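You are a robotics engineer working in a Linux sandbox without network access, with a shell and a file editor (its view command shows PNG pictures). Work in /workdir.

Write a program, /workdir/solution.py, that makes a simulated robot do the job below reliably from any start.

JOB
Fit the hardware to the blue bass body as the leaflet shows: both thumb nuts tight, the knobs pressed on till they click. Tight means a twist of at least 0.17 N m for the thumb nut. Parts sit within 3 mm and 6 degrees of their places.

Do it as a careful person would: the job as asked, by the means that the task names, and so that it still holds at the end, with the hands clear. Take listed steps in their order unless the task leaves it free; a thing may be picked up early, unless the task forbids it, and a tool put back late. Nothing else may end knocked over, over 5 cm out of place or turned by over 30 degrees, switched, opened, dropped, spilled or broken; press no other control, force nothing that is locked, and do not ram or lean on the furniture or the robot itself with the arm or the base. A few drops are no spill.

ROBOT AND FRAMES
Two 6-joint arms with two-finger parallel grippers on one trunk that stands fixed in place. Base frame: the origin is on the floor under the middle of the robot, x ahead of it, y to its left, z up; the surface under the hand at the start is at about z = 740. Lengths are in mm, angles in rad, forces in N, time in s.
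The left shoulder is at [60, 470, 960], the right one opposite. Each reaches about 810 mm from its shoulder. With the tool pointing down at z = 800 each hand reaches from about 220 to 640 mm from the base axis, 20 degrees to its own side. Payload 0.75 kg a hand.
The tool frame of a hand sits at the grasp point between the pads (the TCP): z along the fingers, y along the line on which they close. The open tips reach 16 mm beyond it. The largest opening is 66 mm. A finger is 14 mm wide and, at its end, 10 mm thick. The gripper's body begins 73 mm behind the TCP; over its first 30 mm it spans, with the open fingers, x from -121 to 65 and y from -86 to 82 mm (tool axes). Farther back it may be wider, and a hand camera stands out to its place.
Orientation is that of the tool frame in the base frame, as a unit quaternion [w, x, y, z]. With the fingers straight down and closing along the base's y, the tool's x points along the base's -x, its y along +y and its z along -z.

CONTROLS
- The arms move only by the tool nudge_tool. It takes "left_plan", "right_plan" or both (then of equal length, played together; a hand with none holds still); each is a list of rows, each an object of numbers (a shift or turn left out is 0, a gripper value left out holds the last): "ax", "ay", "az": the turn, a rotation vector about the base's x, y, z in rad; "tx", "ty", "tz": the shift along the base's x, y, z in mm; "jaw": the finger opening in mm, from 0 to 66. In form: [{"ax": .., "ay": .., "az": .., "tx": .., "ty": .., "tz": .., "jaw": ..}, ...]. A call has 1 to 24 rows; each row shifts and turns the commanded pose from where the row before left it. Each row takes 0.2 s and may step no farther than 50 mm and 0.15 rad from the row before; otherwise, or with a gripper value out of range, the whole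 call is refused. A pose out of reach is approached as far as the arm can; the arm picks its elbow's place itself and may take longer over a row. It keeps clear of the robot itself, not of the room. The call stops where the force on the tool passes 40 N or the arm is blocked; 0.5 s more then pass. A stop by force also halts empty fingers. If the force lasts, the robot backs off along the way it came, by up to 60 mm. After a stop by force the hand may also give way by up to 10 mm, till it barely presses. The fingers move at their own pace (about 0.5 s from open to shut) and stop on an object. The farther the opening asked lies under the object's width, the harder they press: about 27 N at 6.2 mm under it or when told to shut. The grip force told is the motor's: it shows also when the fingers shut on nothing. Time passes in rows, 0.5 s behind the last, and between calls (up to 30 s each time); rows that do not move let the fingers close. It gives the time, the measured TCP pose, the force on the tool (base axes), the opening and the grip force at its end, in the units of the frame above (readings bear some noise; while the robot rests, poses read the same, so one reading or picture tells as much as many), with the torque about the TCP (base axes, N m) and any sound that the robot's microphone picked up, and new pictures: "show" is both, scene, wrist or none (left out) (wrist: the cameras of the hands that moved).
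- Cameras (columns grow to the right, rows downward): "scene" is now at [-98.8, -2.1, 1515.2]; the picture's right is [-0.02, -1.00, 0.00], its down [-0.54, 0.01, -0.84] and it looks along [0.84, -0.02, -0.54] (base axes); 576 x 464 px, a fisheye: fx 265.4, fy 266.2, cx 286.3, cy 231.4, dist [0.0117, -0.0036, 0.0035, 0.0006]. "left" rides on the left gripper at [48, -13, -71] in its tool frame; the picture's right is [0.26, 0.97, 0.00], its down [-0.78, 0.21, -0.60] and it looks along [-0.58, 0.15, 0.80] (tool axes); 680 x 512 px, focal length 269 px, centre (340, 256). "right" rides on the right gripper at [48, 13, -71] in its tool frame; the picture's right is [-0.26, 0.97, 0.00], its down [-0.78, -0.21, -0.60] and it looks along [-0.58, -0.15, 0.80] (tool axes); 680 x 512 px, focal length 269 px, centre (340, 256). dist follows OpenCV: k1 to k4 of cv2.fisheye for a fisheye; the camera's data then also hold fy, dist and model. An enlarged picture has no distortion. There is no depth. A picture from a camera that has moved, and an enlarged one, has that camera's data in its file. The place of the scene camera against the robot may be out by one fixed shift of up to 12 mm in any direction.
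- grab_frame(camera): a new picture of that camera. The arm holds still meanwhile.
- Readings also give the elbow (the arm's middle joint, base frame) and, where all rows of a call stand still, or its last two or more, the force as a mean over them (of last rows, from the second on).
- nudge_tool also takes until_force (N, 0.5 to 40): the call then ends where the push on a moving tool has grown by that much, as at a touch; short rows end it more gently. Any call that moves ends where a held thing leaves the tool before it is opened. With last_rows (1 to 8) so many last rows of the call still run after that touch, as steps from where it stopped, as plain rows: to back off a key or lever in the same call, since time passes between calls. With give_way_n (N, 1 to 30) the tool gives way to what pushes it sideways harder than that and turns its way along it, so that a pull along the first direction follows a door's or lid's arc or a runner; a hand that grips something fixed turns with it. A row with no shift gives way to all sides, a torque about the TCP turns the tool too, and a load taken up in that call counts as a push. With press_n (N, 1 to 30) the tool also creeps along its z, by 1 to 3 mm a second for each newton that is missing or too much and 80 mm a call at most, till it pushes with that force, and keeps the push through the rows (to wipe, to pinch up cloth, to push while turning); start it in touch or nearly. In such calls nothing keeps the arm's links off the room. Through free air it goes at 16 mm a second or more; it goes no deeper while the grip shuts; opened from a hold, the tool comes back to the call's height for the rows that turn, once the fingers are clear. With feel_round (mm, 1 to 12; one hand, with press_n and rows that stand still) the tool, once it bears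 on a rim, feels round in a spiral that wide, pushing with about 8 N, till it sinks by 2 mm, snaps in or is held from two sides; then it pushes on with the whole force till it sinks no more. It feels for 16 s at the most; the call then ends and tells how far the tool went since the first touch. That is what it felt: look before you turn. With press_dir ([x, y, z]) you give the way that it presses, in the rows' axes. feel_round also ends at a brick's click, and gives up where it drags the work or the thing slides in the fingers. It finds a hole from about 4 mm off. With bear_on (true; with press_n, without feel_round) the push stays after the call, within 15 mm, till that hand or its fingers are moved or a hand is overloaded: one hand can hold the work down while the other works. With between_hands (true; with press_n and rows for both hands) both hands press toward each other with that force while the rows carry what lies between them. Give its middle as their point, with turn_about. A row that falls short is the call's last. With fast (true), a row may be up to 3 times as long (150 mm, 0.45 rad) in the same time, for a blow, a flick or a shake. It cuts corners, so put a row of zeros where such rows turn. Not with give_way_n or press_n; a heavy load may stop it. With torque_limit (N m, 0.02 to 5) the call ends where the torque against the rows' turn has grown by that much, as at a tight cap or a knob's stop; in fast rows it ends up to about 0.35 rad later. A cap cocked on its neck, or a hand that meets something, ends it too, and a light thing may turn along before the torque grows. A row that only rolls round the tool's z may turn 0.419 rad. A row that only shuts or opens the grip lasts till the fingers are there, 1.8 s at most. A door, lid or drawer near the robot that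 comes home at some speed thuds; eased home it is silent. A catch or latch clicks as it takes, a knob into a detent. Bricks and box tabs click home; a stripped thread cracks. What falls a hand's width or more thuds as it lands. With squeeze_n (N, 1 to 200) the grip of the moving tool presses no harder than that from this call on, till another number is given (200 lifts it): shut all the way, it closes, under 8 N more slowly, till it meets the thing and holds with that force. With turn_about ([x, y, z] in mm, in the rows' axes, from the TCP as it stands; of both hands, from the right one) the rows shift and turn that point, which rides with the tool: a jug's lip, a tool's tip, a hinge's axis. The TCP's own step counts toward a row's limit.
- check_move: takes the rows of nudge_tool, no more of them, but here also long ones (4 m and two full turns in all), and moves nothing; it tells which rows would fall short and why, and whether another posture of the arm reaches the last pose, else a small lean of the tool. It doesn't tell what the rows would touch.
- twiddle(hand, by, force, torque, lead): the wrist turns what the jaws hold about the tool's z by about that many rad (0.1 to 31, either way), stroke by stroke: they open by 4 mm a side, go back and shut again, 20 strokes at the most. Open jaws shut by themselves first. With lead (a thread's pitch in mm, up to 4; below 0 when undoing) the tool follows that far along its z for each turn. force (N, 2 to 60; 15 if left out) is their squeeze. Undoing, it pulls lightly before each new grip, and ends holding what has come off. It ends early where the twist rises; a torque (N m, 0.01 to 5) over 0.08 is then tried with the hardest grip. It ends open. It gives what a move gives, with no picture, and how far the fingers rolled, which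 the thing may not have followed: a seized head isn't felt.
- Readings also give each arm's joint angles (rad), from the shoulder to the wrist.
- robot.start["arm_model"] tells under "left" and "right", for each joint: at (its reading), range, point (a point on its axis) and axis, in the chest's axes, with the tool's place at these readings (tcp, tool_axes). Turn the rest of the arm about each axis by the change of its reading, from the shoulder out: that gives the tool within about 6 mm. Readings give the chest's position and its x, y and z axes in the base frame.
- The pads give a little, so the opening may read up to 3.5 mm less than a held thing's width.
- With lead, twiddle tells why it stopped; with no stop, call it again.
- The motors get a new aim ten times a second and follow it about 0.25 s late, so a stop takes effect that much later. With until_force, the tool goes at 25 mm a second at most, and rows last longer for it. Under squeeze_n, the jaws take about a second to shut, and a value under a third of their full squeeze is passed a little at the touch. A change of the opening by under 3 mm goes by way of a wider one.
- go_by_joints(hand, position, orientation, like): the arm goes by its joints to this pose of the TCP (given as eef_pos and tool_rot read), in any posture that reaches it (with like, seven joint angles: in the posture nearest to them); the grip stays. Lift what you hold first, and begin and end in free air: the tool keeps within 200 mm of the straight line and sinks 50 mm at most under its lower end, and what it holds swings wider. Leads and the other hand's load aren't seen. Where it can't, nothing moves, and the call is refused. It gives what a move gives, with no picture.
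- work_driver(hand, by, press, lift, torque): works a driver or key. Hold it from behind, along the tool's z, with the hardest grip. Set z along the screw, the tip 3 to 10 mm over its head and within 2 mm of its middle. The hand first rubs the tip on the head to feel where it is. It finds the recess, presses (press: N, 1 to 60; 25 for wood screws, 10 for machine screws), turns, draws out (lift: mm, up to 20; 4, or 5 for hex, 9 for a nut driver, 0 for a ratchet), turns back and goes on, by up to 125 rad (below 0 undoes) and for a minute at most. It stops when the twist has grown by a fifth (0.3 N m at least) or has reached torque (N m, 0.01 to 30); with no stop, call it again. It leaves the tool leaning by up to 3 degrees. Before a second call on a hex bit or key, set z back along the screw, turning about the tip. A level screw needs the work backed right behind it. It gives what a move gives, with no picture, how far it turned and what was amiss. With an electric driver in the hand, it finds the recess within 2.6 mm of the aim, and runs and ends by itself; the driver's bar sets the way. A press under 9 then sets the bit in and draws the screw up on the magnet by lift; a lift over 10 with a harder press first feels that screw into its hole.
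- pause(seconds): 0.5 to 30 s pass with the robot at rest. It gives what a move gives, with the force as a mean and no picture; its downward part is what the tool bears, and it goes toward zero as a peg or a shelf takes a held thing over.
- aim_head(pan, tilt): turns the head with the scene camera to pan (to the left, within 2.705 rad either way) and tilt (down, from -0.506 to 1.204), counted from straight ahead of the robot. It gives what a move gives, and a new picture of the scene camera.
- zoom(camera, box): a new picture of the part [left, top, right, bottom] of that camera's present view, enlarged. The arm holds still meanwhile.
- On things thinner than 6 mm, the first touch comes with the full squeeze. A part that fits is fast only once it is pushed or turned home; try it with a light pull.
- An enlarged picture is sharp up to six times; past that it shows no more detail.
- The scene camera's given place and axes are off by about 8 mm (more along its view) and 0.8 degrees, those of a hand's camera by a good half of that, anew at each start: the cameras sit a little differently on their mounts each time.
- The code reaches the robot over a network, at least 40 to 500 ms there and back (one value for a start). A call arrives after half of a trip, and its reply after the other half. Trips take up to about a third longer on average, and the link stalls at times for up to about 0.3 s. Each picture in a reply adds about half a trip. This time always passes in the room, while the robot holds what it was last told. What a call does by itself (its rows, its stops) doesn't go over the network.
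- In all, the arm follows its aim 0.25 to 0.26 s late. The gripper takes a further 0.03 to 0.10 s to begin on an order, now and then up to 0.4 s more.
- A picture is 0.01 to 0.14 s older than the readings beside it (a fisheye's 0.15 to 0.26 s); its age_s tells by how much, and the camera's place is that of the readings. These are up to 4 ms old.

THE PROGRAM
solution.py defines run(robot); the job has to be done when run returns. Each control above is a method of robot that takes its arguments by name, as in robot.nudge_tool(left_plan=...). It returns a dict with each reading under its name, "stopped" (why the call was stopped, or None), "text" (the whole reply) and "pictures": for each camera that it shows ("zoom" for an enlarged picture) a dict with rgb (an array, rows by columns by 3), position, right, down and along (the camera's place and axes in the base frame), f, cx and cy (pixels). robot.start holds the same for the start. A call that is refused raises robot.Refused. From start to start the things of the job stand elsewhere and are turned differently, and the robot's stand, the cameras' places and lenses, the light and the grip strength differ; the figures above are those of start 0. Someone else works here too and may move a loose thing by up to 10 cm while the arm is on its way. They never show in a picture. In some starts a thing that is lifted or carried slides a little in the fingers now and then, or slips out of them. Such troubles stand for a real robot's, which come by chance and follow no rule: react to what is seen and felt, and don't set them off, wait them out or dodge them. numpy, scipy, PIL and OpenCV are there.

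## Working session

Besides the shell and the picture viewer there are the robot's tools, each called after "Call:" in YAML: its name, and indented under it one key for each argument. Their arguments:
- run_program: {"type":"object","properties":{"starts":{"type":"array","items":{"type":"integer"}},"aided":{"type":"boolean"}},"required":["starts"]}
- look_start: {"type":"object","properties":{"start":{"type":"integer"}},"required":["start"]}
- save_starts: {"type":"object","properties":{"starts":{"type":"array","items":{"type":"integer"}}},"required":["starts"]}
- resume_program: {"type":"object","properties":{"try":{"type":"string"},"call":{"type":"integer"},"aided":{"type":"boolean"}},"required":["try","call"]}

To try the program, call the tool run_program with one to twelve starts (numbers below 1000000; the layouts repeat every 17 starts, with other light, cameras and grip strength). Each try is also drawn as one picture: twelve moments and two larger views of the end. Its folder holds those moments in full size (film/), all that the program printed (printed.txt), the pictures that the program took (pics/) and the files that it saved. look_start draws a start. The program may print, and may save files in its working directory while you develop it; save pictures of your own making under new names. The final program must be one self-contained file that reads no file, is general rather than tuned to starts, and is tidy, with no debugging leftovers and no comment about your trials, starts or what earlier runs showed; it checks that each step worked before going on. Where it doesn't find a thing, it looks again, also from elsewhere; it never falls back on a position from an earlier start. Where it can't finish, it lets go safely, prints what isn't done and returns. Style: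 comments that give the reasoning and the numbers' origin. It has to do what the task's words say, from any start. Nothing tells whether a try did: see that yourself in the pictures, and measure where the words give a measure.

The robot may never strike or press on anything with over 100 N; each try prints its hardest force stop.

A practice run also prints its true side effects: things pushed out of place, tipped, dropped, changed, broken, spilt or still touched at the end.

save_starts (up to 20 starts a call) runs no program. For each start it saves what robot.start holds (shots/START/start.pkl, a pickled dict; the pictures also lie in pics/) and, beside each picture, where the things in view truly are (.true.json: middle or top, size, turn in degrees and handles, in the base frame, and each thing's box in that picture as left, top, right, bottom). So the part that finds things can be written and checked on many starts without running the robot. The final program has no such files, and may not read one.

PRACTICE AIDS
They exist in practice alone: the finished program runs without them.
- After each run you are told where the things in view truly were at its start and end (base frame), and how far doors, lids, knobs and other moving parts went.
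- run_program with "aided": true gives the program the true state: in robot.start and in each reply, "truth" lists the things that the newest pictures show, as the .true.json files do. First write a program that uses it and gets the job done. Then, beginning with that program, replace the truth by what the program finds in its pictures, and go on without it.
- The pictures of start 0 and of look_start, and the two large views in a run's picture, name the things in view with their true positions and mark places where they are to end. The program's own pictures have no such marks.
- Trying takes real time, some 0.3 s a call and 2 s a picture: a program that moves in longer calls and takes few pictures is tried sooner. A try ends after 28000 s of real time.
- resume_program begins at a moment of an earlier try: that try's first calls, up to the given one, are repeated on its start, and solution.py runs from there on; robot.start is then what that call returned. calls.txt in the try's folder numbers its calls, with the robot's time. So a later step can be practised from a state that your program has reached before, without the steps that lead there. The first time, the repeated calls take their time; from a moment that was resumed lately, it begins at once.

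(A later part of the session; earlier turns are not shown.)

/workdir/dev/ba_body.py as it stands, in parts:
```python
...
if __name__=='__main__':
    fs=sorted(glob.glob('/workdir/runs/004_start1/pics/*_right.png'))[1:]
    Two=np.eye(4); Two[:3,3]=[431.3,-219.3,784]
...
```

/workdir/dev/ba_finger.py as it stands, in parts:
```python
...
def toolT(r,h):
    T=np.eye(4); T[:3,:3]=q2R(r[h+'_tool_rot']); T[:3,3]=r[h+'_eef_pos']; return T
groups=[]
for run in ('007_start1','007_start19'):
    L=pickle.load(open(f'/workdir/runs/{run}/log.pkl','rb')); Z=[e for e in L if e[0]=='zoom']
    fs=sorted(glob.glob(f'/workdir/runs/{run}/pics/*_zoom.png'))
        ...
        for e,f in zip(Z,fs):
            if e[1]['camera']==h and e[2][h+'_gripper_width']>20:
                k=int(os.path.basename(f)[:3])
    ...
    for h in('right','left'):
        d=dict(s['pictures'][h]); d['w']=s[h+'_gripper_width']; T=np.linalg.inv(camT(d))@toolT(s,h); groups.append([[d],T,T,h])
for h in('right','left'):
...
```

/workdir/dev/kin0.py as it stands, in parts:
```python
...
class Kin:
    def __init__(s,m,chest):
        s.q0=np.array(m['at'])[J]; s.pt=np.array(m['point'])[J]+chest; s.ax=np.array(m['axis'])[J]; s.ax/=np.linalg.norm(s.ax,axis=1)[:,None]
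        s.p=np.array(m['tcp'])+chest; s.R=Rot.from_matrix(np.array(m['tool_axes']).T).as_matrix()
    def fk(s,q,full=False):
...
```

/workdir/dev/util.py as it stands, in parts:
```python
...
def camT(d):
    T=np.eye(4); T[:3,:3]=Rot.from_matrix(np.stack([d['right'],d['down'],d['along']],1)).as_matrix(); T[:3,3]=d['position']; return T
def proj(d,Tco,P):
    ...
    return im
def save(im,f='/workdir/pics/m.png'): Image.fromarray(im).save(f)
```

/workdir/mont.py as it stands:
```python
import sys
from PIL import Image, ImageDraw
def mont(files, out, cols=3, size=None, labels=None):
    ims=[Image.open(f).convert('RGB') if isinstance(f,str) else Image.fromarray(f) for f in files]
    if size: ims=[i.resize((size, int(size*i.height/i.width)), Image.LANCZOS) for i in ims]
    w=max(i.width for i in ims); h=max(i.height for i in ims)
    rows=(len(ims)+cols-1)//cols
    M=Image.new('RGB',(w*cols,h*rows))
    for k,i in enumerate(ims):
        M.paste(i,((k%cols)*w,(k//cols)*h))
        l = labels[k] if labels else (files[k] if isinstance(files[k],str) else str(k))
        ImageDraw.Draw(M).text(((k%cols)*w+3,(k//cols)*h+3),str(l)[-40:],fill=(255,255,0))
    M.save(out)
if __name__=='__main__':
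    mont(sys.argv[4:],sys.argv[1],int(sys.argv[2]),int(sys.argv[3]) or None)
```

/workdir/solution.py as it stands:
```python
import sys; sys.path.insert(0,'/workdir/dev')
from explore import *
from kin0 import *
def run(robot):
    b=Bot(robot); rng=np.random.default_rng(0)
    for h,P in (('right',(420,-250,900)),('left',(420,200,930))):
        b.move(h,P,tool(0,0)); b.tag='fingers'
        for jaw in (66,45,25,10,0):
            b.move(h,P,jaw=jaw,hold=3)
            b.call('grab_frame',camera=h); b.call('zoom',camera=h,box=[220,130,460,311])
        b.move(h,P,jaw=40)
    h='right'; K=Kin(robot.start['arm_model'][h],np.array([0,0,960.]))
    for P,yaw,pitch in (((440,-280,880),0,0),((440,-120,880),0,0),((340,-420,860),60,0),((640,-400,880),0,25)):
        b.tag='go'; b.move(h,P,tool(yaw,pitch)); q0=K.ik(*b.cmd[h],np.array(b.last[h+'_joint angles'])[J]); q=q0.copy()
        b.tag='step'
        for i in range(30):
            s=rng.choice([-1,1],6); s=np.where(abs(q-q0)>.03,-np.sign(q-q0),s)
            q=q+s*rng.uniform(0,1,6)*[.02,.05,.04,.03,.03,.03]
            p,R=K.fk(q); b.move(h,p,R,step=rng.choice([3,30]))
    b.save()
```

```bash
cd /workdir
mkdir -p src; cat > src/10_geometry.py <<'E'
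import cv2
import numpy as np
from scipy import ndimage


# ---------------------------------------------------------------------------
# Rigid motions. A pose is a 4x4 matrix, a twist is (shift, rotation vector).
# ---------------------------------------------------------------------------

def rotation(vector):
    return cv2.Rodrigues(np.asarray(vector, float))[0]


def rotation_vector(matrix):
    return cv2.Rodrigues(np.ascontiguousarray(matrix, float))[0].ravel()


def pose(position=(0, 0, 0), axes=np.eye(3)):
    T = np.eye(4)
    T[:3, :3] = axes
    T[:3, 3] = position
    return T


def flat_pose(x=0.0, y=0.0, z=0.0, yaw=0.0):
    return pose((x, y, z), rotation((0, 0, yaw)))


def from_twist(twist):
    return pose(twist[:3], rotation(twist[3:]))


def to_twist(T):
    return np.r_[T[:3, 3], rotation_vector(T[:3, :3])]


def inverse(T):
    return pose(-T[:3, :3].T @ T[:3, 3], T[:3, :3].T)


def apply(T, points):
    return np.asarray(points, float) @ T[:3, :3].T + T[:3, 3]


def raised(T, height):
    return flat_pose(z=height) @ T


def adjoint(T):
    """Takes a small twist from the frame of T to the frame that T is given in."""
    R = T[:3, :3]
    return np.block([[R, np.cross(T[:3, 3], R.T).T], [np.zeros((3, 3)), R]])


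def yaw_of(T):
    return np.arctan2(T[1, 0], T[0, 0])


def tilt_of(T):
    """Angle in degrees between the z axis of T and the vertical."""
    return np.degrees(np.arccos(np.clip(T[2, 2], -1, 1)))


def wrap(angle, period=2 * np.pi):
    return (angle + period / 2) % period - period / 2


def unit(v):
    return v / (np.linalg.norm(v, axis=-1, keepdims=True) + 1e-12)


def spread(mm, degrees):
    """Covariance of a twist from standard deviations of its shift and its turn."""
    return np.diag(np.r_[np.broadcast_to(mm, 3), np.radians(np.broadcast_to(degrees, 3))] ** 2.0)


def quaternion_axes(quaternion):
    w, *v = unit(np.asarray(quaternion, float))
    return rotation(unit(np.array(v)) * 2 * np.arctan2(np.linalg.norm(v), w))


def tool_axes(yaw, tilt=0.0):
    """Fingers down, the hand's camera behind them as seen along `yaw`; a positive tilt
    swings the fingertips ahead about the closing line, which stays level."""
    return rotation((0, 0, yaw)) @ rotation((0, -tilt, 0)) @ np.diag([-1.0, 1, -1])


def corners(xs, ys, zs):
    return np.array([(x, y, z) for x in xs for y in ys for z in zs], float)

E
cat > src/20_edges.py <<'E'

# ---------------------------------------------------------------------------
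# Pictures, and fitting the edges of a known shape to them
# ---------------------------------------------------------------------------

# Signed edge detectors: weights on the steps of log red, green and blue from the
# outside of an outline to its inside. ANY takes a step of whatever colour.
ANY = (0.0, 0.0, 0.0)
DARKER = (-0.58, -0.58, -0.58)
LIGHTER = (0.58, 0.58, 0.58)
WARMER = (0.7, 0.0, -0.7)


def picture_pose(picture):
    axes = np.stack([picture["right"], picture["down"], picture["along"]], 1)
    u, _, vt = np.linalg.svd(axes)
    return pose(picture["position"], u @ vt)


class View:
    """An undistorted picture, the pose of its camera and the pixels that are not hidden."""

    def __init__(self, picture, camera):
        self.rgb = np.ascontiguousarray(picture["rgb"])
        self.f = float(picture["f"])
        self.centre = np.array([picture["cx"], picture["cy"]], float)
        self.camera = camera
        self.smooth = cv2.GaussianBlur(self.rgb.astype(np.float32), (0, 0), 0.7)
        self.open = np.zeros(self.rgb.shape[:2], np.uint8)
        self.open[2:-2, 2:-2] = 1

    def project(self, points):
        """Pixel coordinates (whole numbers at the pixels' middles) and depths."""
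        local = apply(inverse(self.camera), points)
        depth = local[..., 2]
        return self.centre - 0.5 + self.f * local[..., :2] / np.maximum(depth, 1)[..., None], depth

    def on_level(self, pixels, z):
        """Where the rays through these pixels meet the level z."""
        plane = (np.asarray(pixels, float) - self.centre + 0.5) / self.f
        rays = np.concatenate([plane, np.ones_like(plane[..., :1])], -1) @ self.camera[:3, :3].T
        eye = self.camera[:3, 3]
        return eye + rays * ((z - eye[2]) / np.minimum(rays[..., 2], -1e-3))[..., None]

    def cover(self, image, points, margin=0):
        """Clears in `image` what the convex hull of the points covers."""
        pixels, depth = self.project(points)
        if (depth > 1).sum() >= 3:
            hull = cv2.convexHull(np.clip(pixels[depth > 1], -2e4, 2e4).round().astype(np.int32))
            cv2.fillConvexPoly(image, hull, 0)
            if margin >= 1:
                cv2.polylines(image, [hull], True, 0, int(2 * margin))

    def hide(self, points, margin=0):
        self.cover(self.open, points, margin)

    def shows(self, points):
        pixels, depth = self.project(points)
        return (depth > 1) & (sample(self.open, pixels, cv2.INTER_NEAREST) > 0)


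def sample(image, pixels, how=cv2.INTER_LINEAR):
    """Values of the image at pixels of any array shape; zero outside."""
    flat = np.clip(pixels, -1e4, 1e4).astype(np.float32).reshape(-1, 2)
    if not len(flat):
        return np.zeros(pixels.shape[:-1] + image.shape[2:], image.dtype)
    grid = np.pad(flat, ((0, -len(flat) % 256), (0, 0))).reshape(-1, 256, 2)
    values = cv2.remap(image, grid, None, how).reshape((-1,) + image.shape[2:])
    return values[:len(flat)].reshape(pixels.shape[:-1] + image.shape[2:])


def segment(a, b, inward, detector=ANY, step=1.5):
    """Edge samples along a straight line: rows of point, direction, inward, detector."""
    a, b = np.array(a, float), np.array(b, float)
    count = max(2, round(np.linalg.norm(b - a) / step))
    points = a + (np.arange(count)[:, None] + 0.5) / count * (b - a)
    return np.c_[points, np.tile(np.r_[unit(b - a), inward, detector], (count, 1))]


def rectangle(x, y, z, length, width, detector=ANY, step=1.5):
    """Edge samples round a level rectangle, its very corners left out."""
    a, b, rows = length / 2, width / 2, []
    for s in (-1, 1):
        rows.append(segment((x + s * a, y - b + 0.5, z), (x + s * a, y + b - 0.5, z), (-s, 0, 0), detector, step))
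        rows.append(segment((x - a + 0.5, y + s * b, z), (x + a - 0.5, y + s * b, z), (0, -s, 0), detector, step))
    return np.vstack(rows)


def ring(x, y, z, radius, count=24):
    angle = np.arange(count) * 2 * np.pi / count
    return np.c_[x + radius * np.cos(angle), y + radius * np.sin(angle), np.full(count, float(z))]


def circle(x, y, z, radius, detector=ANY, count=16):
    points = ring(x, y, z, radius, count)
    inward = unit([x, y, z] - points)
    return np.c_[points, np.cross(inward, (0, 0, 1)), inward, np.tile(detector, (count, 1))]


def turned(profile, x=0.0, y=0.0, count=48):
    """Vertices of a convex solid of revolution from (radius, z) pairs."""
    return np.vstack([ring(x, y, z, radius, count) for radius, z in profile])


def block(xs, ys, zs, rounding=0.0):
    """Vertices of a box whose edges are rounded."""
    if not rounding:
        return corners(xs, ys, zs)
    inner = corners(*[(low + rounding, high - rounding) for low, high in (xs, ys, zs)])
    ball = unit(corners((0, 0.4, 1), (0, 0.4, 1), (0, 0.4, 1))[1:])
    return np.vstack([c + rounding * ball * np.sign(c - inner.mean(0)) for c in inner])


class Shape:
    """Convex pieces, which give the outline from any side, and marks on faces that look up."""

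    def __init__(self, pieces=(), marks=(), step=1.5, screens=()):
        self.pieces = list(pieces)
        self.marks = np.vstack(marks) if len(marks) else np.zeros((0, 12))
        self.step = step
        self.screens = list(screens)

    def edges(self, view, T):
        """The edge samples that the view can show with the shape at T."""
        eye = apply(inverse(T), view.camera[:3, 3])
        pixels = [view.project(apply(T, piece))[0].astype(np.float32) for piece in self.pieces + self.screens]
        orders = [cv2.convexHull(p, returnPoints=False).ravel() for p in pixels]
        hulls = [p[order] for p, order in zip(pixels, orders)]
        rows = [self.marks[self.marks[:, 2] < eye[2]]]
        for k, piece in enumerate(self.pieces + self.screens):
            # Only a piece that stands above a mark can hide it.
            marks = rows[0]
            covered = within(hulls[k], view.project(apply(T, marks[:, :3]))[0], 2)
            rows[0] = marks[~(covered & (marks[:, 2] < piece[:, 2].max() - 1))]
        for k, piece in enumerate(self.pieces):
            outline = self.outline(piece[orders[k]], piece.mean(0), eye)
            for other in hulls[:k] + hulls[k + 1:]:
                outline = outline[~within(other, view.project(apply(T, outline[:, :3]))[0], 2)]
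            rows.append(outline)
        rows = np.vstack(rows)
        return rows[view.shows(apply(T, rows[:, :3]))]

    def outline(self, loop, middle, eye):
        sides = np.roll(loop, -1, 0) - loop
        sight = unit(loop - eye)
        lengths = np.linalg.norm(np.cross(sides, sight), axis=1) + 1e-9
        ends = np.cumsum(lengths)
        along = np.arange(self.step / 2, ends[-1], self.step)
        k = np.searchsorted(ends, along)
        points = loop[k] + sides[k] * (1 - (ends[k] - along) / lengths[k])[:, None]
        inward = unit(np.cross(sides[k], sight[k]))
        inward *= np.sign(((middle - points) * inward).sum(1))[:, None]
        return np.c_[points, unit(sides[k]), inward, np.zeros_like(points)]


def within(hull, pixels, margin):
    """Which pixels lie in a convex polygon or within the margin of it."""
    sides = unit(np.roll(hull, -1, 0) - hull)
    outward = np.c_[sides[:, 1], -sides[:, 0]]
    outward *= np.sign(((hull - hull.mean(0)) * outward).sum())
    return (pixels @ outward.T - (hull * outward).sum(1) < margin).all(1)


class Profiles:
    """Colour profiles across the expected edges, and how each edge moves with the pose."""

    def __init__(self, views, shape, T, cov, most=70):
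        parts = [self.lay_out(view, shape.edges(view, T), T) for view in views]
        self.rows, self.pixels, self.normals, self.J = (np.concatenate(column) for column in zip(*parts))
        self.view_of = np.concatenate([np.full(len(part[0]), k) for k, part in enumerate(parts)])
        self.count = len(self.rows)
        if not self.count:
            return
        self.sigma = np.sqrt(np.einsum("ij,jk,ik->i", self.J, cov, self.J))
        self.reach = int(np.clip(3.2 * np.percentile(self.sigma, 90) + 4, 6, most))
        offsets = np.arange(-self.reach, self.reach + 1.0)
        colours, shown = [], []
        for view, (_, pixels, normals, _) in zip(views, parts):
            line = pixels[:, None] + offsets[:, None] * normals[:, None]
            aside = 1.2 * normals[:, None, ::-1] * (1, -1)
            colours.append(sum(sample(view.smooth, line + k * aside) for k in (-1, 0, 1)) / 3)
            shown.append(sample(view.open, line, cv2.INTER_NEAREST))
        self.colours = np.concatenate(colours)
        # Steps of the logarithm count alike in light and shade; the 12 grey levels
        # keep the grain of the darkest parts from counting as edges.
        steps = np.gradient(np.log(self.colours + 12), axis=1)
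        detector = self.rows[:, 9:]
        signed = np.einsum("isc,ic->is", steps, detector)
        strength = np.where(detector.any(1)[:, None], np.maximum(signed, 0), np.linalg.norm(steps, axis=2))
        self.strength = strength * ndimage.minimum_filter1d(np.concatenate(shown), 3, axis=1)

    @staticmethod
    def lay_out(view, rows, T):
        points = rows[:, :3]

        def shift(direction):
            return (view.project(apply(T, points + 0.01 * direction))[0] - pixels) / 0.01

        pixels = view.project(apply(T, points))[0]
        normals = unit(shift(rows[:, 3:6]))[:, ::-1] * (1, -1)
        normals *= np.where((shift(rows[:, 6:9]) * normals).sum(1) < 0, -1, 1)[:, None]
        by_shift = np.stack([(shift(axis) * normals).sum(1) for axis in np.eye(3)], 1)
        return rows, pixels, normals, np.c_[by_shift, np.cross(points, by_shift)]

    def search(self, cov, rng):
        """The twist within the covariance that lays most samples on edges: a swarm of
        guesses, thinned and drawn tighter as the edges are sharpened."""
        response = (self.strength / (self.strength + 0.08)).astype(np.float32)
        root = np.linalg.cholesky(cov)
        pick = np.arange(0, self.count, max(1, self.count // 160))
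        response, moves = response[pick], (self.J[pick] @ root).astype(np.float32)
        swarm = 1.3 * rng.standard_normal((3000, 6)).astype(np.float32)
        scale = 0.3
        while True:
            blur = scale * np.median(self.sigma)
            widened = ndimage.maximum_filter1d(response, 2 * int(blur / 2) + 1, axis=1)
            widened = np.pad(ndimage.gaussian_filter1d(widened, max(0.5, blur / 2), axis=1), ((0, 0), (1, 1)))
            index = np.clip(np.rint(swarm @ moves.T) + self.reach + 1, 0, 2 * self.reach + 2).astype(np.intp)
            score = widened[np.arange(len(pick)), index].mean(1) - 0.002 * (swarm ** 2).sum(1)
            swarm = swarm[np.argsort(-score)[:50]]
            if blur < 0.6:
                return root @ swarm[0]
            swarm = np.repeat(swarm, 24, 0) + scale * rng.standard_normal((1200, 6)).astype(np.float32)
            scale *= 0.65

    def nearest_edges(self, window):
        """Offset in pixels to the best edge near each sample, and whether there is one."""
        offsets = np.arange(-self.reach, self.reach + 1.0)
        strength, rows = self.strength, np.arange(self.count)
        peaks = strength * (strength >= ndimage.maximum_filter1d(strength, 3, axis=1))
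        worth = peaks / (peaks + 0.15) * np.exp(-0.5 * (offsets / window) ** 2)
        k = worth[:, 3:-3].argmax(1) + 3
        # The logarithm draws an edge toward its dark side, so its place is taken from the
        # plain colours: it lies where they have gone half of their way.
        local = self.colours[rows[:, None], k[:, None] + np.arange(-3, 4)]
        steps = np.diff(local, axis=1)
        way = unit(local[:, 5] - local[:, 1])
        weight = np.maximum(np.einsum("isc,ic->is", steps, way), 0) ** 2 + 1e-9
        found = offsets[k] + weight @ (np.arange(6) - 2.5) / weight.sum(1)
        return found, peaks[rows, k] > 0.035


class Fit:
    """Pose of a shape that best explains the edges in some views, given a guess and its
    covariance (a twist in the shape's frame). `support` is the share of the visible edge
    samples that found an edge; `information` and `pull` are the normal equations."""

    PIXEL_NOISE = 0.8  # generous, as the errors along one edge are not independent

    def __init__(self, views, shape, guess, cov):
        self.T, self.cov, self.support, self.count = guess, cov, 0.0, 0
        rng = np.random.default_rng(0)
        for share in (1.0, 0.06):
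            profiles = Profiles(views, shape, self.T, share * cov)
            if profiles.count < 12:
                return
            if np.median(profiles.sigma) > 1.0:
                self.T = self.T @ from_twist(profiles.search(share * cov, rng))
        prior = np.linalg.inv(cov)
        for window in (2.5, 1.8, 1.4, 1.2):
            profiles = Profiles(views, shape, self.T, 0 * cov)
            if profiles.count < 12:
                return
            offsets, found = profiles.nearest_edges(window)
            J, step = profiles.J, np.zeros(6)
            astray = to_twist(inverse(guess) @ self.T)
            for _ in range(4):
                misfit = offsets - J @ step
                weight = found / (1 + (misfit / (0.5 * window)) ** 2) ** 2 / self.PIXEL_NOISE ** 2
                self.information = (J.T * weight) @ J
                step = np.linalg.solve(self.information + prior, J.T @ (weight * offsets) - prior @ astray)
            self.T = self.T @ from_twist(step)
        misfit = offsets - J @ step
        self.pull = J.T @ (weight * misfit)
        self.cov = np.linalg.inv(self.information + prior)
        self.profiles, self.misfit = profiles, misfit
        self.matched = found & (abs(misfit) < 1.3)
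        self.support, self.count = self.matched.mean(), int(self.matched.sum())
        astray += step
        self.surprise = np.sqrt(astray @ prior @ astray)

E
cat > src/40_arm.py <<'E'

# ---------------------------------------------------------------------------
# One arm: kinematics, calibration and motion
# ---------------------------------------------------------------------------

JOINTS = [0, 1, 3, 4, 5, 6]  # the readings list seven joints, of which the third is fixed


class Arm:
    """Joint angles are always those of the readings. The arm truly stands at these plus
    `offsets`, and its camera sits at `mount` in the tool's frame; both are calibrated."""

    def __init__(self, side, start):
        self.side = side
        model = start["arm_model"][side]
        chest = np.array(start["chest position"], float)
        self.rest = np.array(model["at"])[JOINTS]
        self.limits = np.array(model["range"])[JOINTS]
        self.pivots = np.array(model["point"])[JOINTS] + chest
        self.axes = unit(np.array(model["axis"])[JOINTS])
        u, _, vt = np.linalg.svd(np.array(model["tool_axes"]).T)
        self.rest_tool = pose(np.array(model["tcp"]) + chest, u @ vt)
        self.shoulder = self.pivots[1]
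        self.offsets = np.zeros(6)
        self.read(start)
        self.given_mount = inverse(self.chain(self.q)[0]) @ picture_pose(start["pictures"][side])
        self.mount = self.given_mount
        self.command = self.chain(self.q)[0]
        self.lag = np.zeros(6)
        self.lead = np.zeros(6)

    def chain(self, q):
        """The tool's pose by the model, and each joint's axis and a point on it."""
        R, t = np.eye(3), np.zeros(3)
        axes, pivots = np.empty((6, 3)), np.empty((6, 3))
        for j in range(6):
            axes[j], pivots[j] = R @ self.axes[j], R @ self.pivots[j] + t
            R = R @ rotation(self.axes[j] * (q[j] - self.rest[j]))
            t = pivots[j] - R @ self.pivots[j]
        return pose(t, R) @ self.rest_tool, axes, pivots

    def jacobian(self, q):
        T, axes, pivots = self.chain(q)
        return T, np.vstack([np.cross(axes, T[:3, 3] - pivots).T, axes.T])

    def tool(self, q=None):
        """Where the tool truly is."""
        return self.chain((self.q if q is None else q) + self.offsets)[0]

    def converge(self, T, q):
        """Joint angles of the plain model for the pose T, or None (Newton's method)."""
        for _ in range(40):
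            now, J = self.jacobian(q)
            error = np.r_[T[:3, 3] - now[:3, 3], rotation_vector(T[:3, :3] @ now[:3, :3].T)]
            if abs(error[:3]).max() < 0.005 and abs(error[3:]).max() < 3e-5:
                return q
            step = np.linalg.lstsq(J, error, rcond=None)[0]
            q = q + step * min(1, 0.5 / abs(step).max())
            q[2] = max(q[2], 0.3)  # the elbow stays up
        return None

    def joints_for(self, T, near=None):
        """Joint angles that truly bring the tool to T, or None if it is out of easy reach."""
        upper, fore = np.linalg.norm(self.pivots[[2, 4]] - self.pivots[[1, 2]], axis=1)
        wrist = apply(T, apply(inverse(self.rest_tool), self.pivots[4])) - self.shoulder
        if np.linalg.norm(wrist) > 0.985 * (upper + fore):
            return None
        if near is None:
            rest = self.pivots[4] - self.shoulder
            swing = wrap(np.arctan2(wrist[1], wrist[0]) - np.arctan2(rest[1], rest[0]))
            near = np.array([self.rest[0] + swing * self.axes[0, 2], 0.4, 1.4, 0, 1.2, self.rest[5]])
            now, axes, _ = self.chain(near)
            across = T[:3, 1] - axes[5] * (T[:3, 1] @ axes[5])
            near[5] += np.arctan2(np.cross(now[:3, 1], across) @ axes[5], now[:3, 1] @ across)
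        q = self.converge(T, near + self.offsets)
        if q is None:
            return None
        q = wrap(q - self.offsets)
        # Clear of the joints' ends, and of the straight wrist, where two joints line up.
        inside = (q > self.limits[:, 0] + 0.12).all() and (q < self.limits[:, 1] - 0.12).all()
        return q if inside and q[4] > 0.3 and abs(q[3]) < 1.4 else None

    def read(self, reply):
        """Takes in a reply. The joint readings are rounded to 0.001 rad (0.5 mm at the
        tool), so they are sharpened with the tool's position, which comes to 0.1 mm."""
        q = np.array(reply[self.side + "_joint angles"])[JOINTS]
        T, J = self.jacobian(q)
        axes = quaternion_axes(reply[self.side + "_tool_rot"])
        error = np.r_[reply[self.side + "_eef_pos"] - T[:3, 3], rotation_vector(axes @ T[:3, :3].T)]
        weight = np.repeat([1 / 0.05, 1 / 0.0007], 3)
        rows = np.vstack([J * weight[:, None], np.eye(6) / 0.0004])
        self.q = q + np.linalg.lstsq(rows, np.r_[error * weight, np.zeros(6)], rcond=None)[0]
        self.width = reply[self.side + "_gripper_width"]
        self.grip = reply[self.side + "_grasp_force"]

    def joints_at(self, picture):
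        """The joint angles at which a picture was taken, from its camera's stated pose."""
        q = self.converge(picture_pose(picture) @ inverse(self.given_mount), self.q)
        return self.q if q is None else q

    def friction(self, q):
        """How far each joint trails its command (rad); measured in free air. The shoulder's
        share grows with the load on it, so with the tool's distance."""
        reach = np.linalg.norm(self.chain(q)[2][4, :2] - self.shoulder[:2])
        return np.array([2.5, 3 + 0.0245 * reach, 5.5, 2.8, 2.5, 2.5]) / 1000

    def learn_lag(self, before):
        """`lead` is how far the command lies ahead of each joint; `lag` is the lead at which
        a joint would feel no pull, as gravity shifts it with the posture. A joint that has
        just moved rests at the rim of its friction; one that hasn't, anywhere within."""
        commanded = self.converge(self.command, self.q + self.lead)
        if commanded is None:
            return
        self.lead = commanded - self.q
        friction, moved = self.friction(self.q), self.q - before
        inside = np.clip(self.lag, self.lead - friction, self.lead + friction)
        self.lag = np.where(abs(moved) > 0.002, self.lead - np.sign(moved) * friction, inside)

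    def rows_to(self, commands):
        """The rows of nudge_tool that lead through these commanded poses."""
        rows = []
        for T in commands:
            change = np.r_[T[:3, 3] - self.command[:3, 3], rotation_vector(T[:3, :3] @ self.command[:3, :3].T)]
            count = int(max(1, np.ceil(np.linalg.norm(change[:3]) / 48), np.ceil(np.linalg.norm(change[3:]) / 0.145)))
            rows += [dict(zip(("tx", "ty", "tz", "ax", "ay", "az"), map(float, change / count))) for _ in range(count)]
            self.command = T
        return rows

E
cat > build.py <<'E'
import sys,glob
def source(): return ''.join(open(f).read() for f in sorted(glob.glob('/workdir/src/*.py')))
if __name__=='__main__':
    s=source().rstrip()+'\n'
    if len(sys.argv)>1: s+='\n\n'+open('/workdir/dev/devwrap.py').read()+'\n'+''.join(open(f).read() for f in sys.argv[1:])
    open('/workdir/solution.py','w').write(s); compile(s,'solution.py','exec'); print(len(s.splitlines()),'lines')
E
cat > dev/lib.py <<'E'
import sys; sys.path.insert(0,'/workdir'); sys.path.insert(0,'/workdir/dev')
import build, pickle, glob, json, os
from PIL import Image
from mont import mont
open('/workdir/dev/sol.py','w').write(build.source())
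from sol import *
np.set_printoptions(precision=2,suppress=True,linewidth=170)
def load(f):
    f=f.replace('.png','').replace('.json','')
    d=json.load(open(f+'.json')); d={k:(np.array(v) if isinstance(v,list) else v) for k,v in d.items()}
    d['rgb']=np.array(Image.open(f+'.png').convert('RGB')); d['name']=f
    return d
def save(im,f='/workdir/pics/m.png'): Image.fromarray(im).save(f)
def bright(im,g=.6): return (255*(im/255.)**g).astype(np.uint8)
def oldrun(run):
    "start dict and list of (camera, picture, readings, tag) of an exploration run"
    L=pickle.load(open(f'/workdir/runs/{run}/log.pkl','rb')); st=dict(L[0][2])
    st['pictures']={c:load(f'/workdir/runs/{run}/pics/000_{c}') for c in('left','right','scene')}
    fs=[f for f in sorted(glob.glob(f'/workdir/runs/{run}/pics/*.png')) if not os.path.basename(f).startswith('000')]
    E=[e for e in L[1:] if e[3]]; assert len(E)==len(fs),(len(E),len(fs))
    return st,[(e[1].get('camera','scene'),load(f),e[2],e[4]) for e,f in zip(E,fs)]
def overlay(fit,views,k=0,g=.6):
    im=bright(views[k].rgb,g).copy(); im[views[k].open==0]=(im[views[k].open==0]*.6+[40,0,40]).astype(np.uint8)
    if fit.count:
        p=fit.profiles
        for u,m,v in zip(p.pixels,fit.matched,p.view_of):
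            if v==k: cv2.circle(im,tuple((u*16).round().astype(int)),16,(0,255,0) if m else (255,0,0),-1,cv2.LINE_AA,4)
    return im
def rectify(view,T,xr,yr,z,s,step=None):
    X,Y=np.meshgrid(np.arange(xr[0],xr[1],1/s),np.arange(yr[1],yr[0],-1/s))
    im=sample(view.rgb,view.project(apply(T,np.stack([X,Y,np.full_like(X,z)],-1)))[0],cv2.INTER_CUBIC).copy()
    if step:
        for x in np.arange(np.ceil(xr[0]/step)*step,xr[1],step):
            c=int(round((x-xr[0])*s)); im[::4,c:c+1]=(255,255,0); cv2.putText(im,'%g'%x,(c,10),0,.35,(0,255,255))
        for y in np.arange(np.ceil(yr[0]/step)*step,yr[1],step):
            r=int(round((yr[1]-y)*s)); im[r:r+1,::4]=(255,255,0); cv2.putText(im,'%g'%y,(0,r),0,.35,(0,255,255))
    return im
E
cat > src/30_things.py <<'E'

# ---------------------------------------------------------------------------
# What the hand, the body and the parts look like (mm, measured in enlarged pictures)
# ---------------------------------------------------------------------------

TIP = 16.0  # the fingertips reach this far beyond the TCP


def finger_edges(width):
    """The three straight edges that outline each fingertip in the hand's own camera."""
    lines = [((-0.4, -0.1, TIP), (7.0, -0.1, TIP), (0, 1, -1)),
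             ((8.14, 2.22, TIP - 1), (11.24, 8.58, TIP - 16), (0, -1, 0)),
             ((-1.78, 0.0, TIP - 1), (-17.58, 4.45, TIP - 45), (0, 1, 0))]
    rows = np.vstack([segment(a, b, inward, DARKER, step) for (a, b, inward), step in zip(lines, (0.7, 1.0, 2.5))])
    rows[:, 1] += width / 2
    return Shape(marks=[rows, rows * np.r_[np.tile((1, -1, 1), 3), 1, 1, 1]])


def finger_pieces(width):
    """Convex pieces that cover the fingers as the hand's camera sees them."""
    tip = [(-1.6, -0.2, TIP), (8.4, -0.2, TIP), (8.2, 2, TIP), (-1.6, 2, TIP)]
    blade = tip + [(13.5, 2.4, -10), (13.5, 13, -10), (-11, 13, -10), (-29, 7.4, -60), (-29, 34, -60), (13, 7.4, -60)]
    knuckle = [(13, 3, -12), (14.5, 14, -10), (23, 6, -36), (23, 36, -30), (20, 60, -55), (23, 8, -58), (-29, 8, -58), (-29, 60, -58)]
    return [(np.array(piece, float) + (0, width / 2, 0)) * (1, side, 1) for piece in (blade, knuckle) for side in (1, -1)]


# The body's frame: the origin is on its face, amid the pocket of the rear pickup; x points
# across the strings to the controls, y toward the neck. Pockets: x, y, size in x, size in y.
POCKETS = {"rear": (0, 0, 90.5, 39.6), "front": (0, 90, 90.5, 39.6),
           "controls": (100, 8, 25.55, 95.4), "battery": (100, -69.6, 27.85, 50.85)}
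BODY_HEIGHT = 44.0


def pocket_edges(names):
    return Shape(marks=[rectangle(x, y, 0, a, b, WARMER, 2.5) for x, y, a, b in map(POCKETS.get, names)])

E
cat > src/50_calibration.py <<'E'

# ---------------------------------------------------------------------------
# Self-calibration
# ---------------------------------------------------------------------------

class Calibration:
    """Estimates, from all fits of the body's pockets and of the fingertips so far, the
    body's pose and for each arm its joint offsets and the seat of its camera."""

    # The tool is read 2 to 6 degrees off, and a camera sits about 4 mm and 0.4 degrees off.
    ARM_SPREAD = np.r_[np.radians([1.5, 1.0, 1.0, 2.5, 2.5, 2.5]), [4.5] * 3, np.radians([0.5] * 3)]
    BODY_SPREAD = np.r_[15, 15, 4, 1e-4, 1e-4, np.radians(3)]  # it lies flat on the bench
    # What the model leaves unexplained in one picture of the body, or of the fingers.
    BODY_SLACK = spread(0.2, 0.08)
    FINGER_SLACK = spread(0.12, 0.15)

    def __init__(self, arms, body):
        self.arms = list(arms)
        self.body = self.first_body = body
        self.sigma = np.r_[self.BODY_SPREAD, self.ARM_SPREAD, self.ARM_SPREAD]
        self.state = np.zeros(len(self.sigma))
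        self.cov = np.diag(self.sigma ** 2)
        self.sightings = []

    def expect(self, arm, q):
        """The body's pose in the camera's frame at the joint angles q (the tool's pose if q
        is None), and how that twists with the state."""
        H = np.zeros((6, len(self.state)))
        k = 6 + 12 * self.arms.index(arm)
        if q is None:
            seen = inverse(arm.mount)
        else:
            tool, axes, pivots = arm.chain(q + arm.offsets)
            seen = inverse(tool @ arm.mount) @ self.body
            H[:, :6] = np.eye(6)
            H[:, k:k + 6] = -adjoint(inverse(self.body)) @ np.vstack([np.cross(pivots, axes).T, axes.T])
        H[:, k + 6:k + 12] = -adjoint(inverse(seen))
        return seen, H

    def uncertainty(self, arm, q):
        H = self.expect(arm, q)[1]
        return H @ self.cov @ H.T + 9 * (self.FINGER_SLACK if q is None else self.BODY_SLACK)

    def add(self, arm, q, camera, fit):
        soften = np.linalg.inv(np.eye(6) + fit.information @ (self.FINGER_SLACK if q is None else self.BODY_SLACK))
        self.sightings.append((arm, q, inverse(camera) @ fit.T, soften @ fit.information, soften @ fit.pull))
        for _ in range(3):
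            self.improve()

    def improve(self):
        """One Gauss-Newton step; sightings that disagree with the rest count less."""
        normal, pull = np.diag(self.sigma ** -2), -self.state / self.sigma ** 2
        for n, (arm, q, seen, information, own_pull) in enumerate(self.sightings):
            expected, H = self.expect(arm, q)
            error = to_twist(inverse(seen) @ expected)
            weight = 1.0 if n == len(self.sightings) - 1 else 1 / (1 + error @ information @ error / 30)
            normal += weight * H.T @ information @ H
            pull += weight * H.T @ (own_pull - information @ error)
        self.cov = np.linalg.inv(normal)
        self.state += self.cov @ pull
        self.body = self.first_body @ from_twist(self.state[:6])
        for arm, values in zip(self.arms, self.state[6:].reshape(2, 12)):
            arm.offsets = values[:6].copy()
            arm.mount = arm.given_mount @ from_twist(values[6:])

E
cat > dev/t_cal.py <<'E'
from lib import *
import time
def mkview(arm,pic,r,tool=False):
    arm.read(r); q=arm.joints_at(pic); v=View(pic,arm.mount)
    if not tool:
        for p in finger_pieces(arm.width): v.hide(p,2+.3*v.f/100)
        v.camera=arm.tool(q)@arm.mount
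    return v,q
def calibrated(verbose=False):
    st,P=oldrun('004_start1'); arms={h:Arm(h,st) for h in('left','right')}
    C=Calibration(arms.values(),flat_pose(438,-210,784)); ims=[]
    _,F=oldrun('007_start1')
    for h in arms:
        FF=[x for x in F if x[0]==h]
        for k in (0,2):
            vs=[mkview(arms[h],x[1],x[2],True)[0] for x in FF[k:k+2]]
            class Sh(Shape):
                def edges(s,view,T): return finger_edges(arms[h].width).marks
            f=Fit(vs,Sh(),np.eye(4),C.uncertainty(arms[h],None)); C.add(arms[h],None,vs[0].camera,f)
            if verbose: print(h,'finger',f.support,to_twist(f.T),f.surprise)
    for k in range(0,len(P),2):
        a=arms['right']; (v,q),(z,_)=[mkview(a,x[1],x[2]) for x in P[k:k+2]]
        t=time.time(); f=Fit([v,z],pocket_edges(POCKETS),C.body,C.uncertainty(a,q)); d=to_twist(inverse(C.body)@f.T)
        C.add(a,q,v.camera,f); ims.append(overlay(f,[v,z]))
        if verbose: print(k,round(f.support,2),f.count,d[:3],np.degrees(d[3:]),round(f.surprise,1),round(time.time()-t,2))
    if verbose:
        print(C.state[:6],np.degrees(a.offsets),to_twist(inverse(a.given_mount)@a.mount),a.mount[:3,3])
        for x in F[4],F[6],F[14]:
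            v,q=mkview(arms[x[0]],x[1],x[2]); f.count=0; ims.append(overlay(f,[v]))
        mont(ims[:1]+ims[-3:],'/workdir/pics/m.png',2)
    return arms,C
if __name__=='__main__': calibrated(True)
E
cd dev; python3 t_cal.py
```

```text
left finger 0.6382978723404256 [ 4.42  0.58 -4.47  0.01  0.01  0.01] 2.001195404316037
left finger 0.8670212765957447 [ 0.33 -0.12 -0.61  0.   -0.    0.  ] 1.8964249895939644
right finger 0.723404255319149 [ 1.73  0.22 -0.42  0.    0.01 -0.  ] 0.9814801850358523
right finger 0.8563829787234043 [ 0.03 -0.12  0.13 -0.01 -0.01 -0.  ] 1.3570789424264846
0 1.0 577 [-7.6  -9.67 -0.5 ] [-0.39  2.3  -1.23] 1.0 0.28
2 1.0 537 [0.12 0.01 0.58] [-0.13 -0.08  0.24] 0.9 0.15
4 1.0 559 [ 0.74 -0.46  0.48] [-0.03 -0.11 -0.34] 1.7 0.15
6 1.0 419 [ 0.05 -0.07 -0.21] [-0.12 -0.06 -0.17] 0.9 0.15
8 1.0 385 [-0.53 -0.35  0.34] [ 0.13 -0.23  0.01] 1.5 0.15
10 1.0 583 [-0.81  0.56 -0.33] [ 0.1   0.12 -0.06] 1.6 0.17
12 1.0 501 [ 0.41 -1.23  0.15] [-0.16 -0.05  0.01] 2.1 0.16
14 1.0 510 [-0.84 -0.23 -0.15] [ 0.09 -0.15  0.05] 1.6 0.18
16 1.0 462 [ 0.26 -0.19  0.08] [-0.05 -0.13  0.  ] 0.8 0.19
18 1.0 382 [ 0.23 -0.08 -0.08] [-0.13 -0.07 -0.08] 0.8 0.16
20 1.0 543 [ 0.4  -0.59  0.52] [-0.23 -0.03 -0.16] 1.8 0.18
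22 0.97 588 [-0.09 -0.23  0.3 ] [-0.1  -0.06  0.02] 0.8 0.18
24 1.0 435 [0.39 0.06 0.08] [-0.03  0.01 -0.05] 0.7 0.18
[ 4.95 -5.55 -1.73 -0.   -0.   -0.  ] [ 0.59 -0.15  0.29 -1.7  -2.26 -0.84] [ 0.1   1.56  1.08  0.01 -0.    0.  ] [ 46.49  11.9  -71.54]
```

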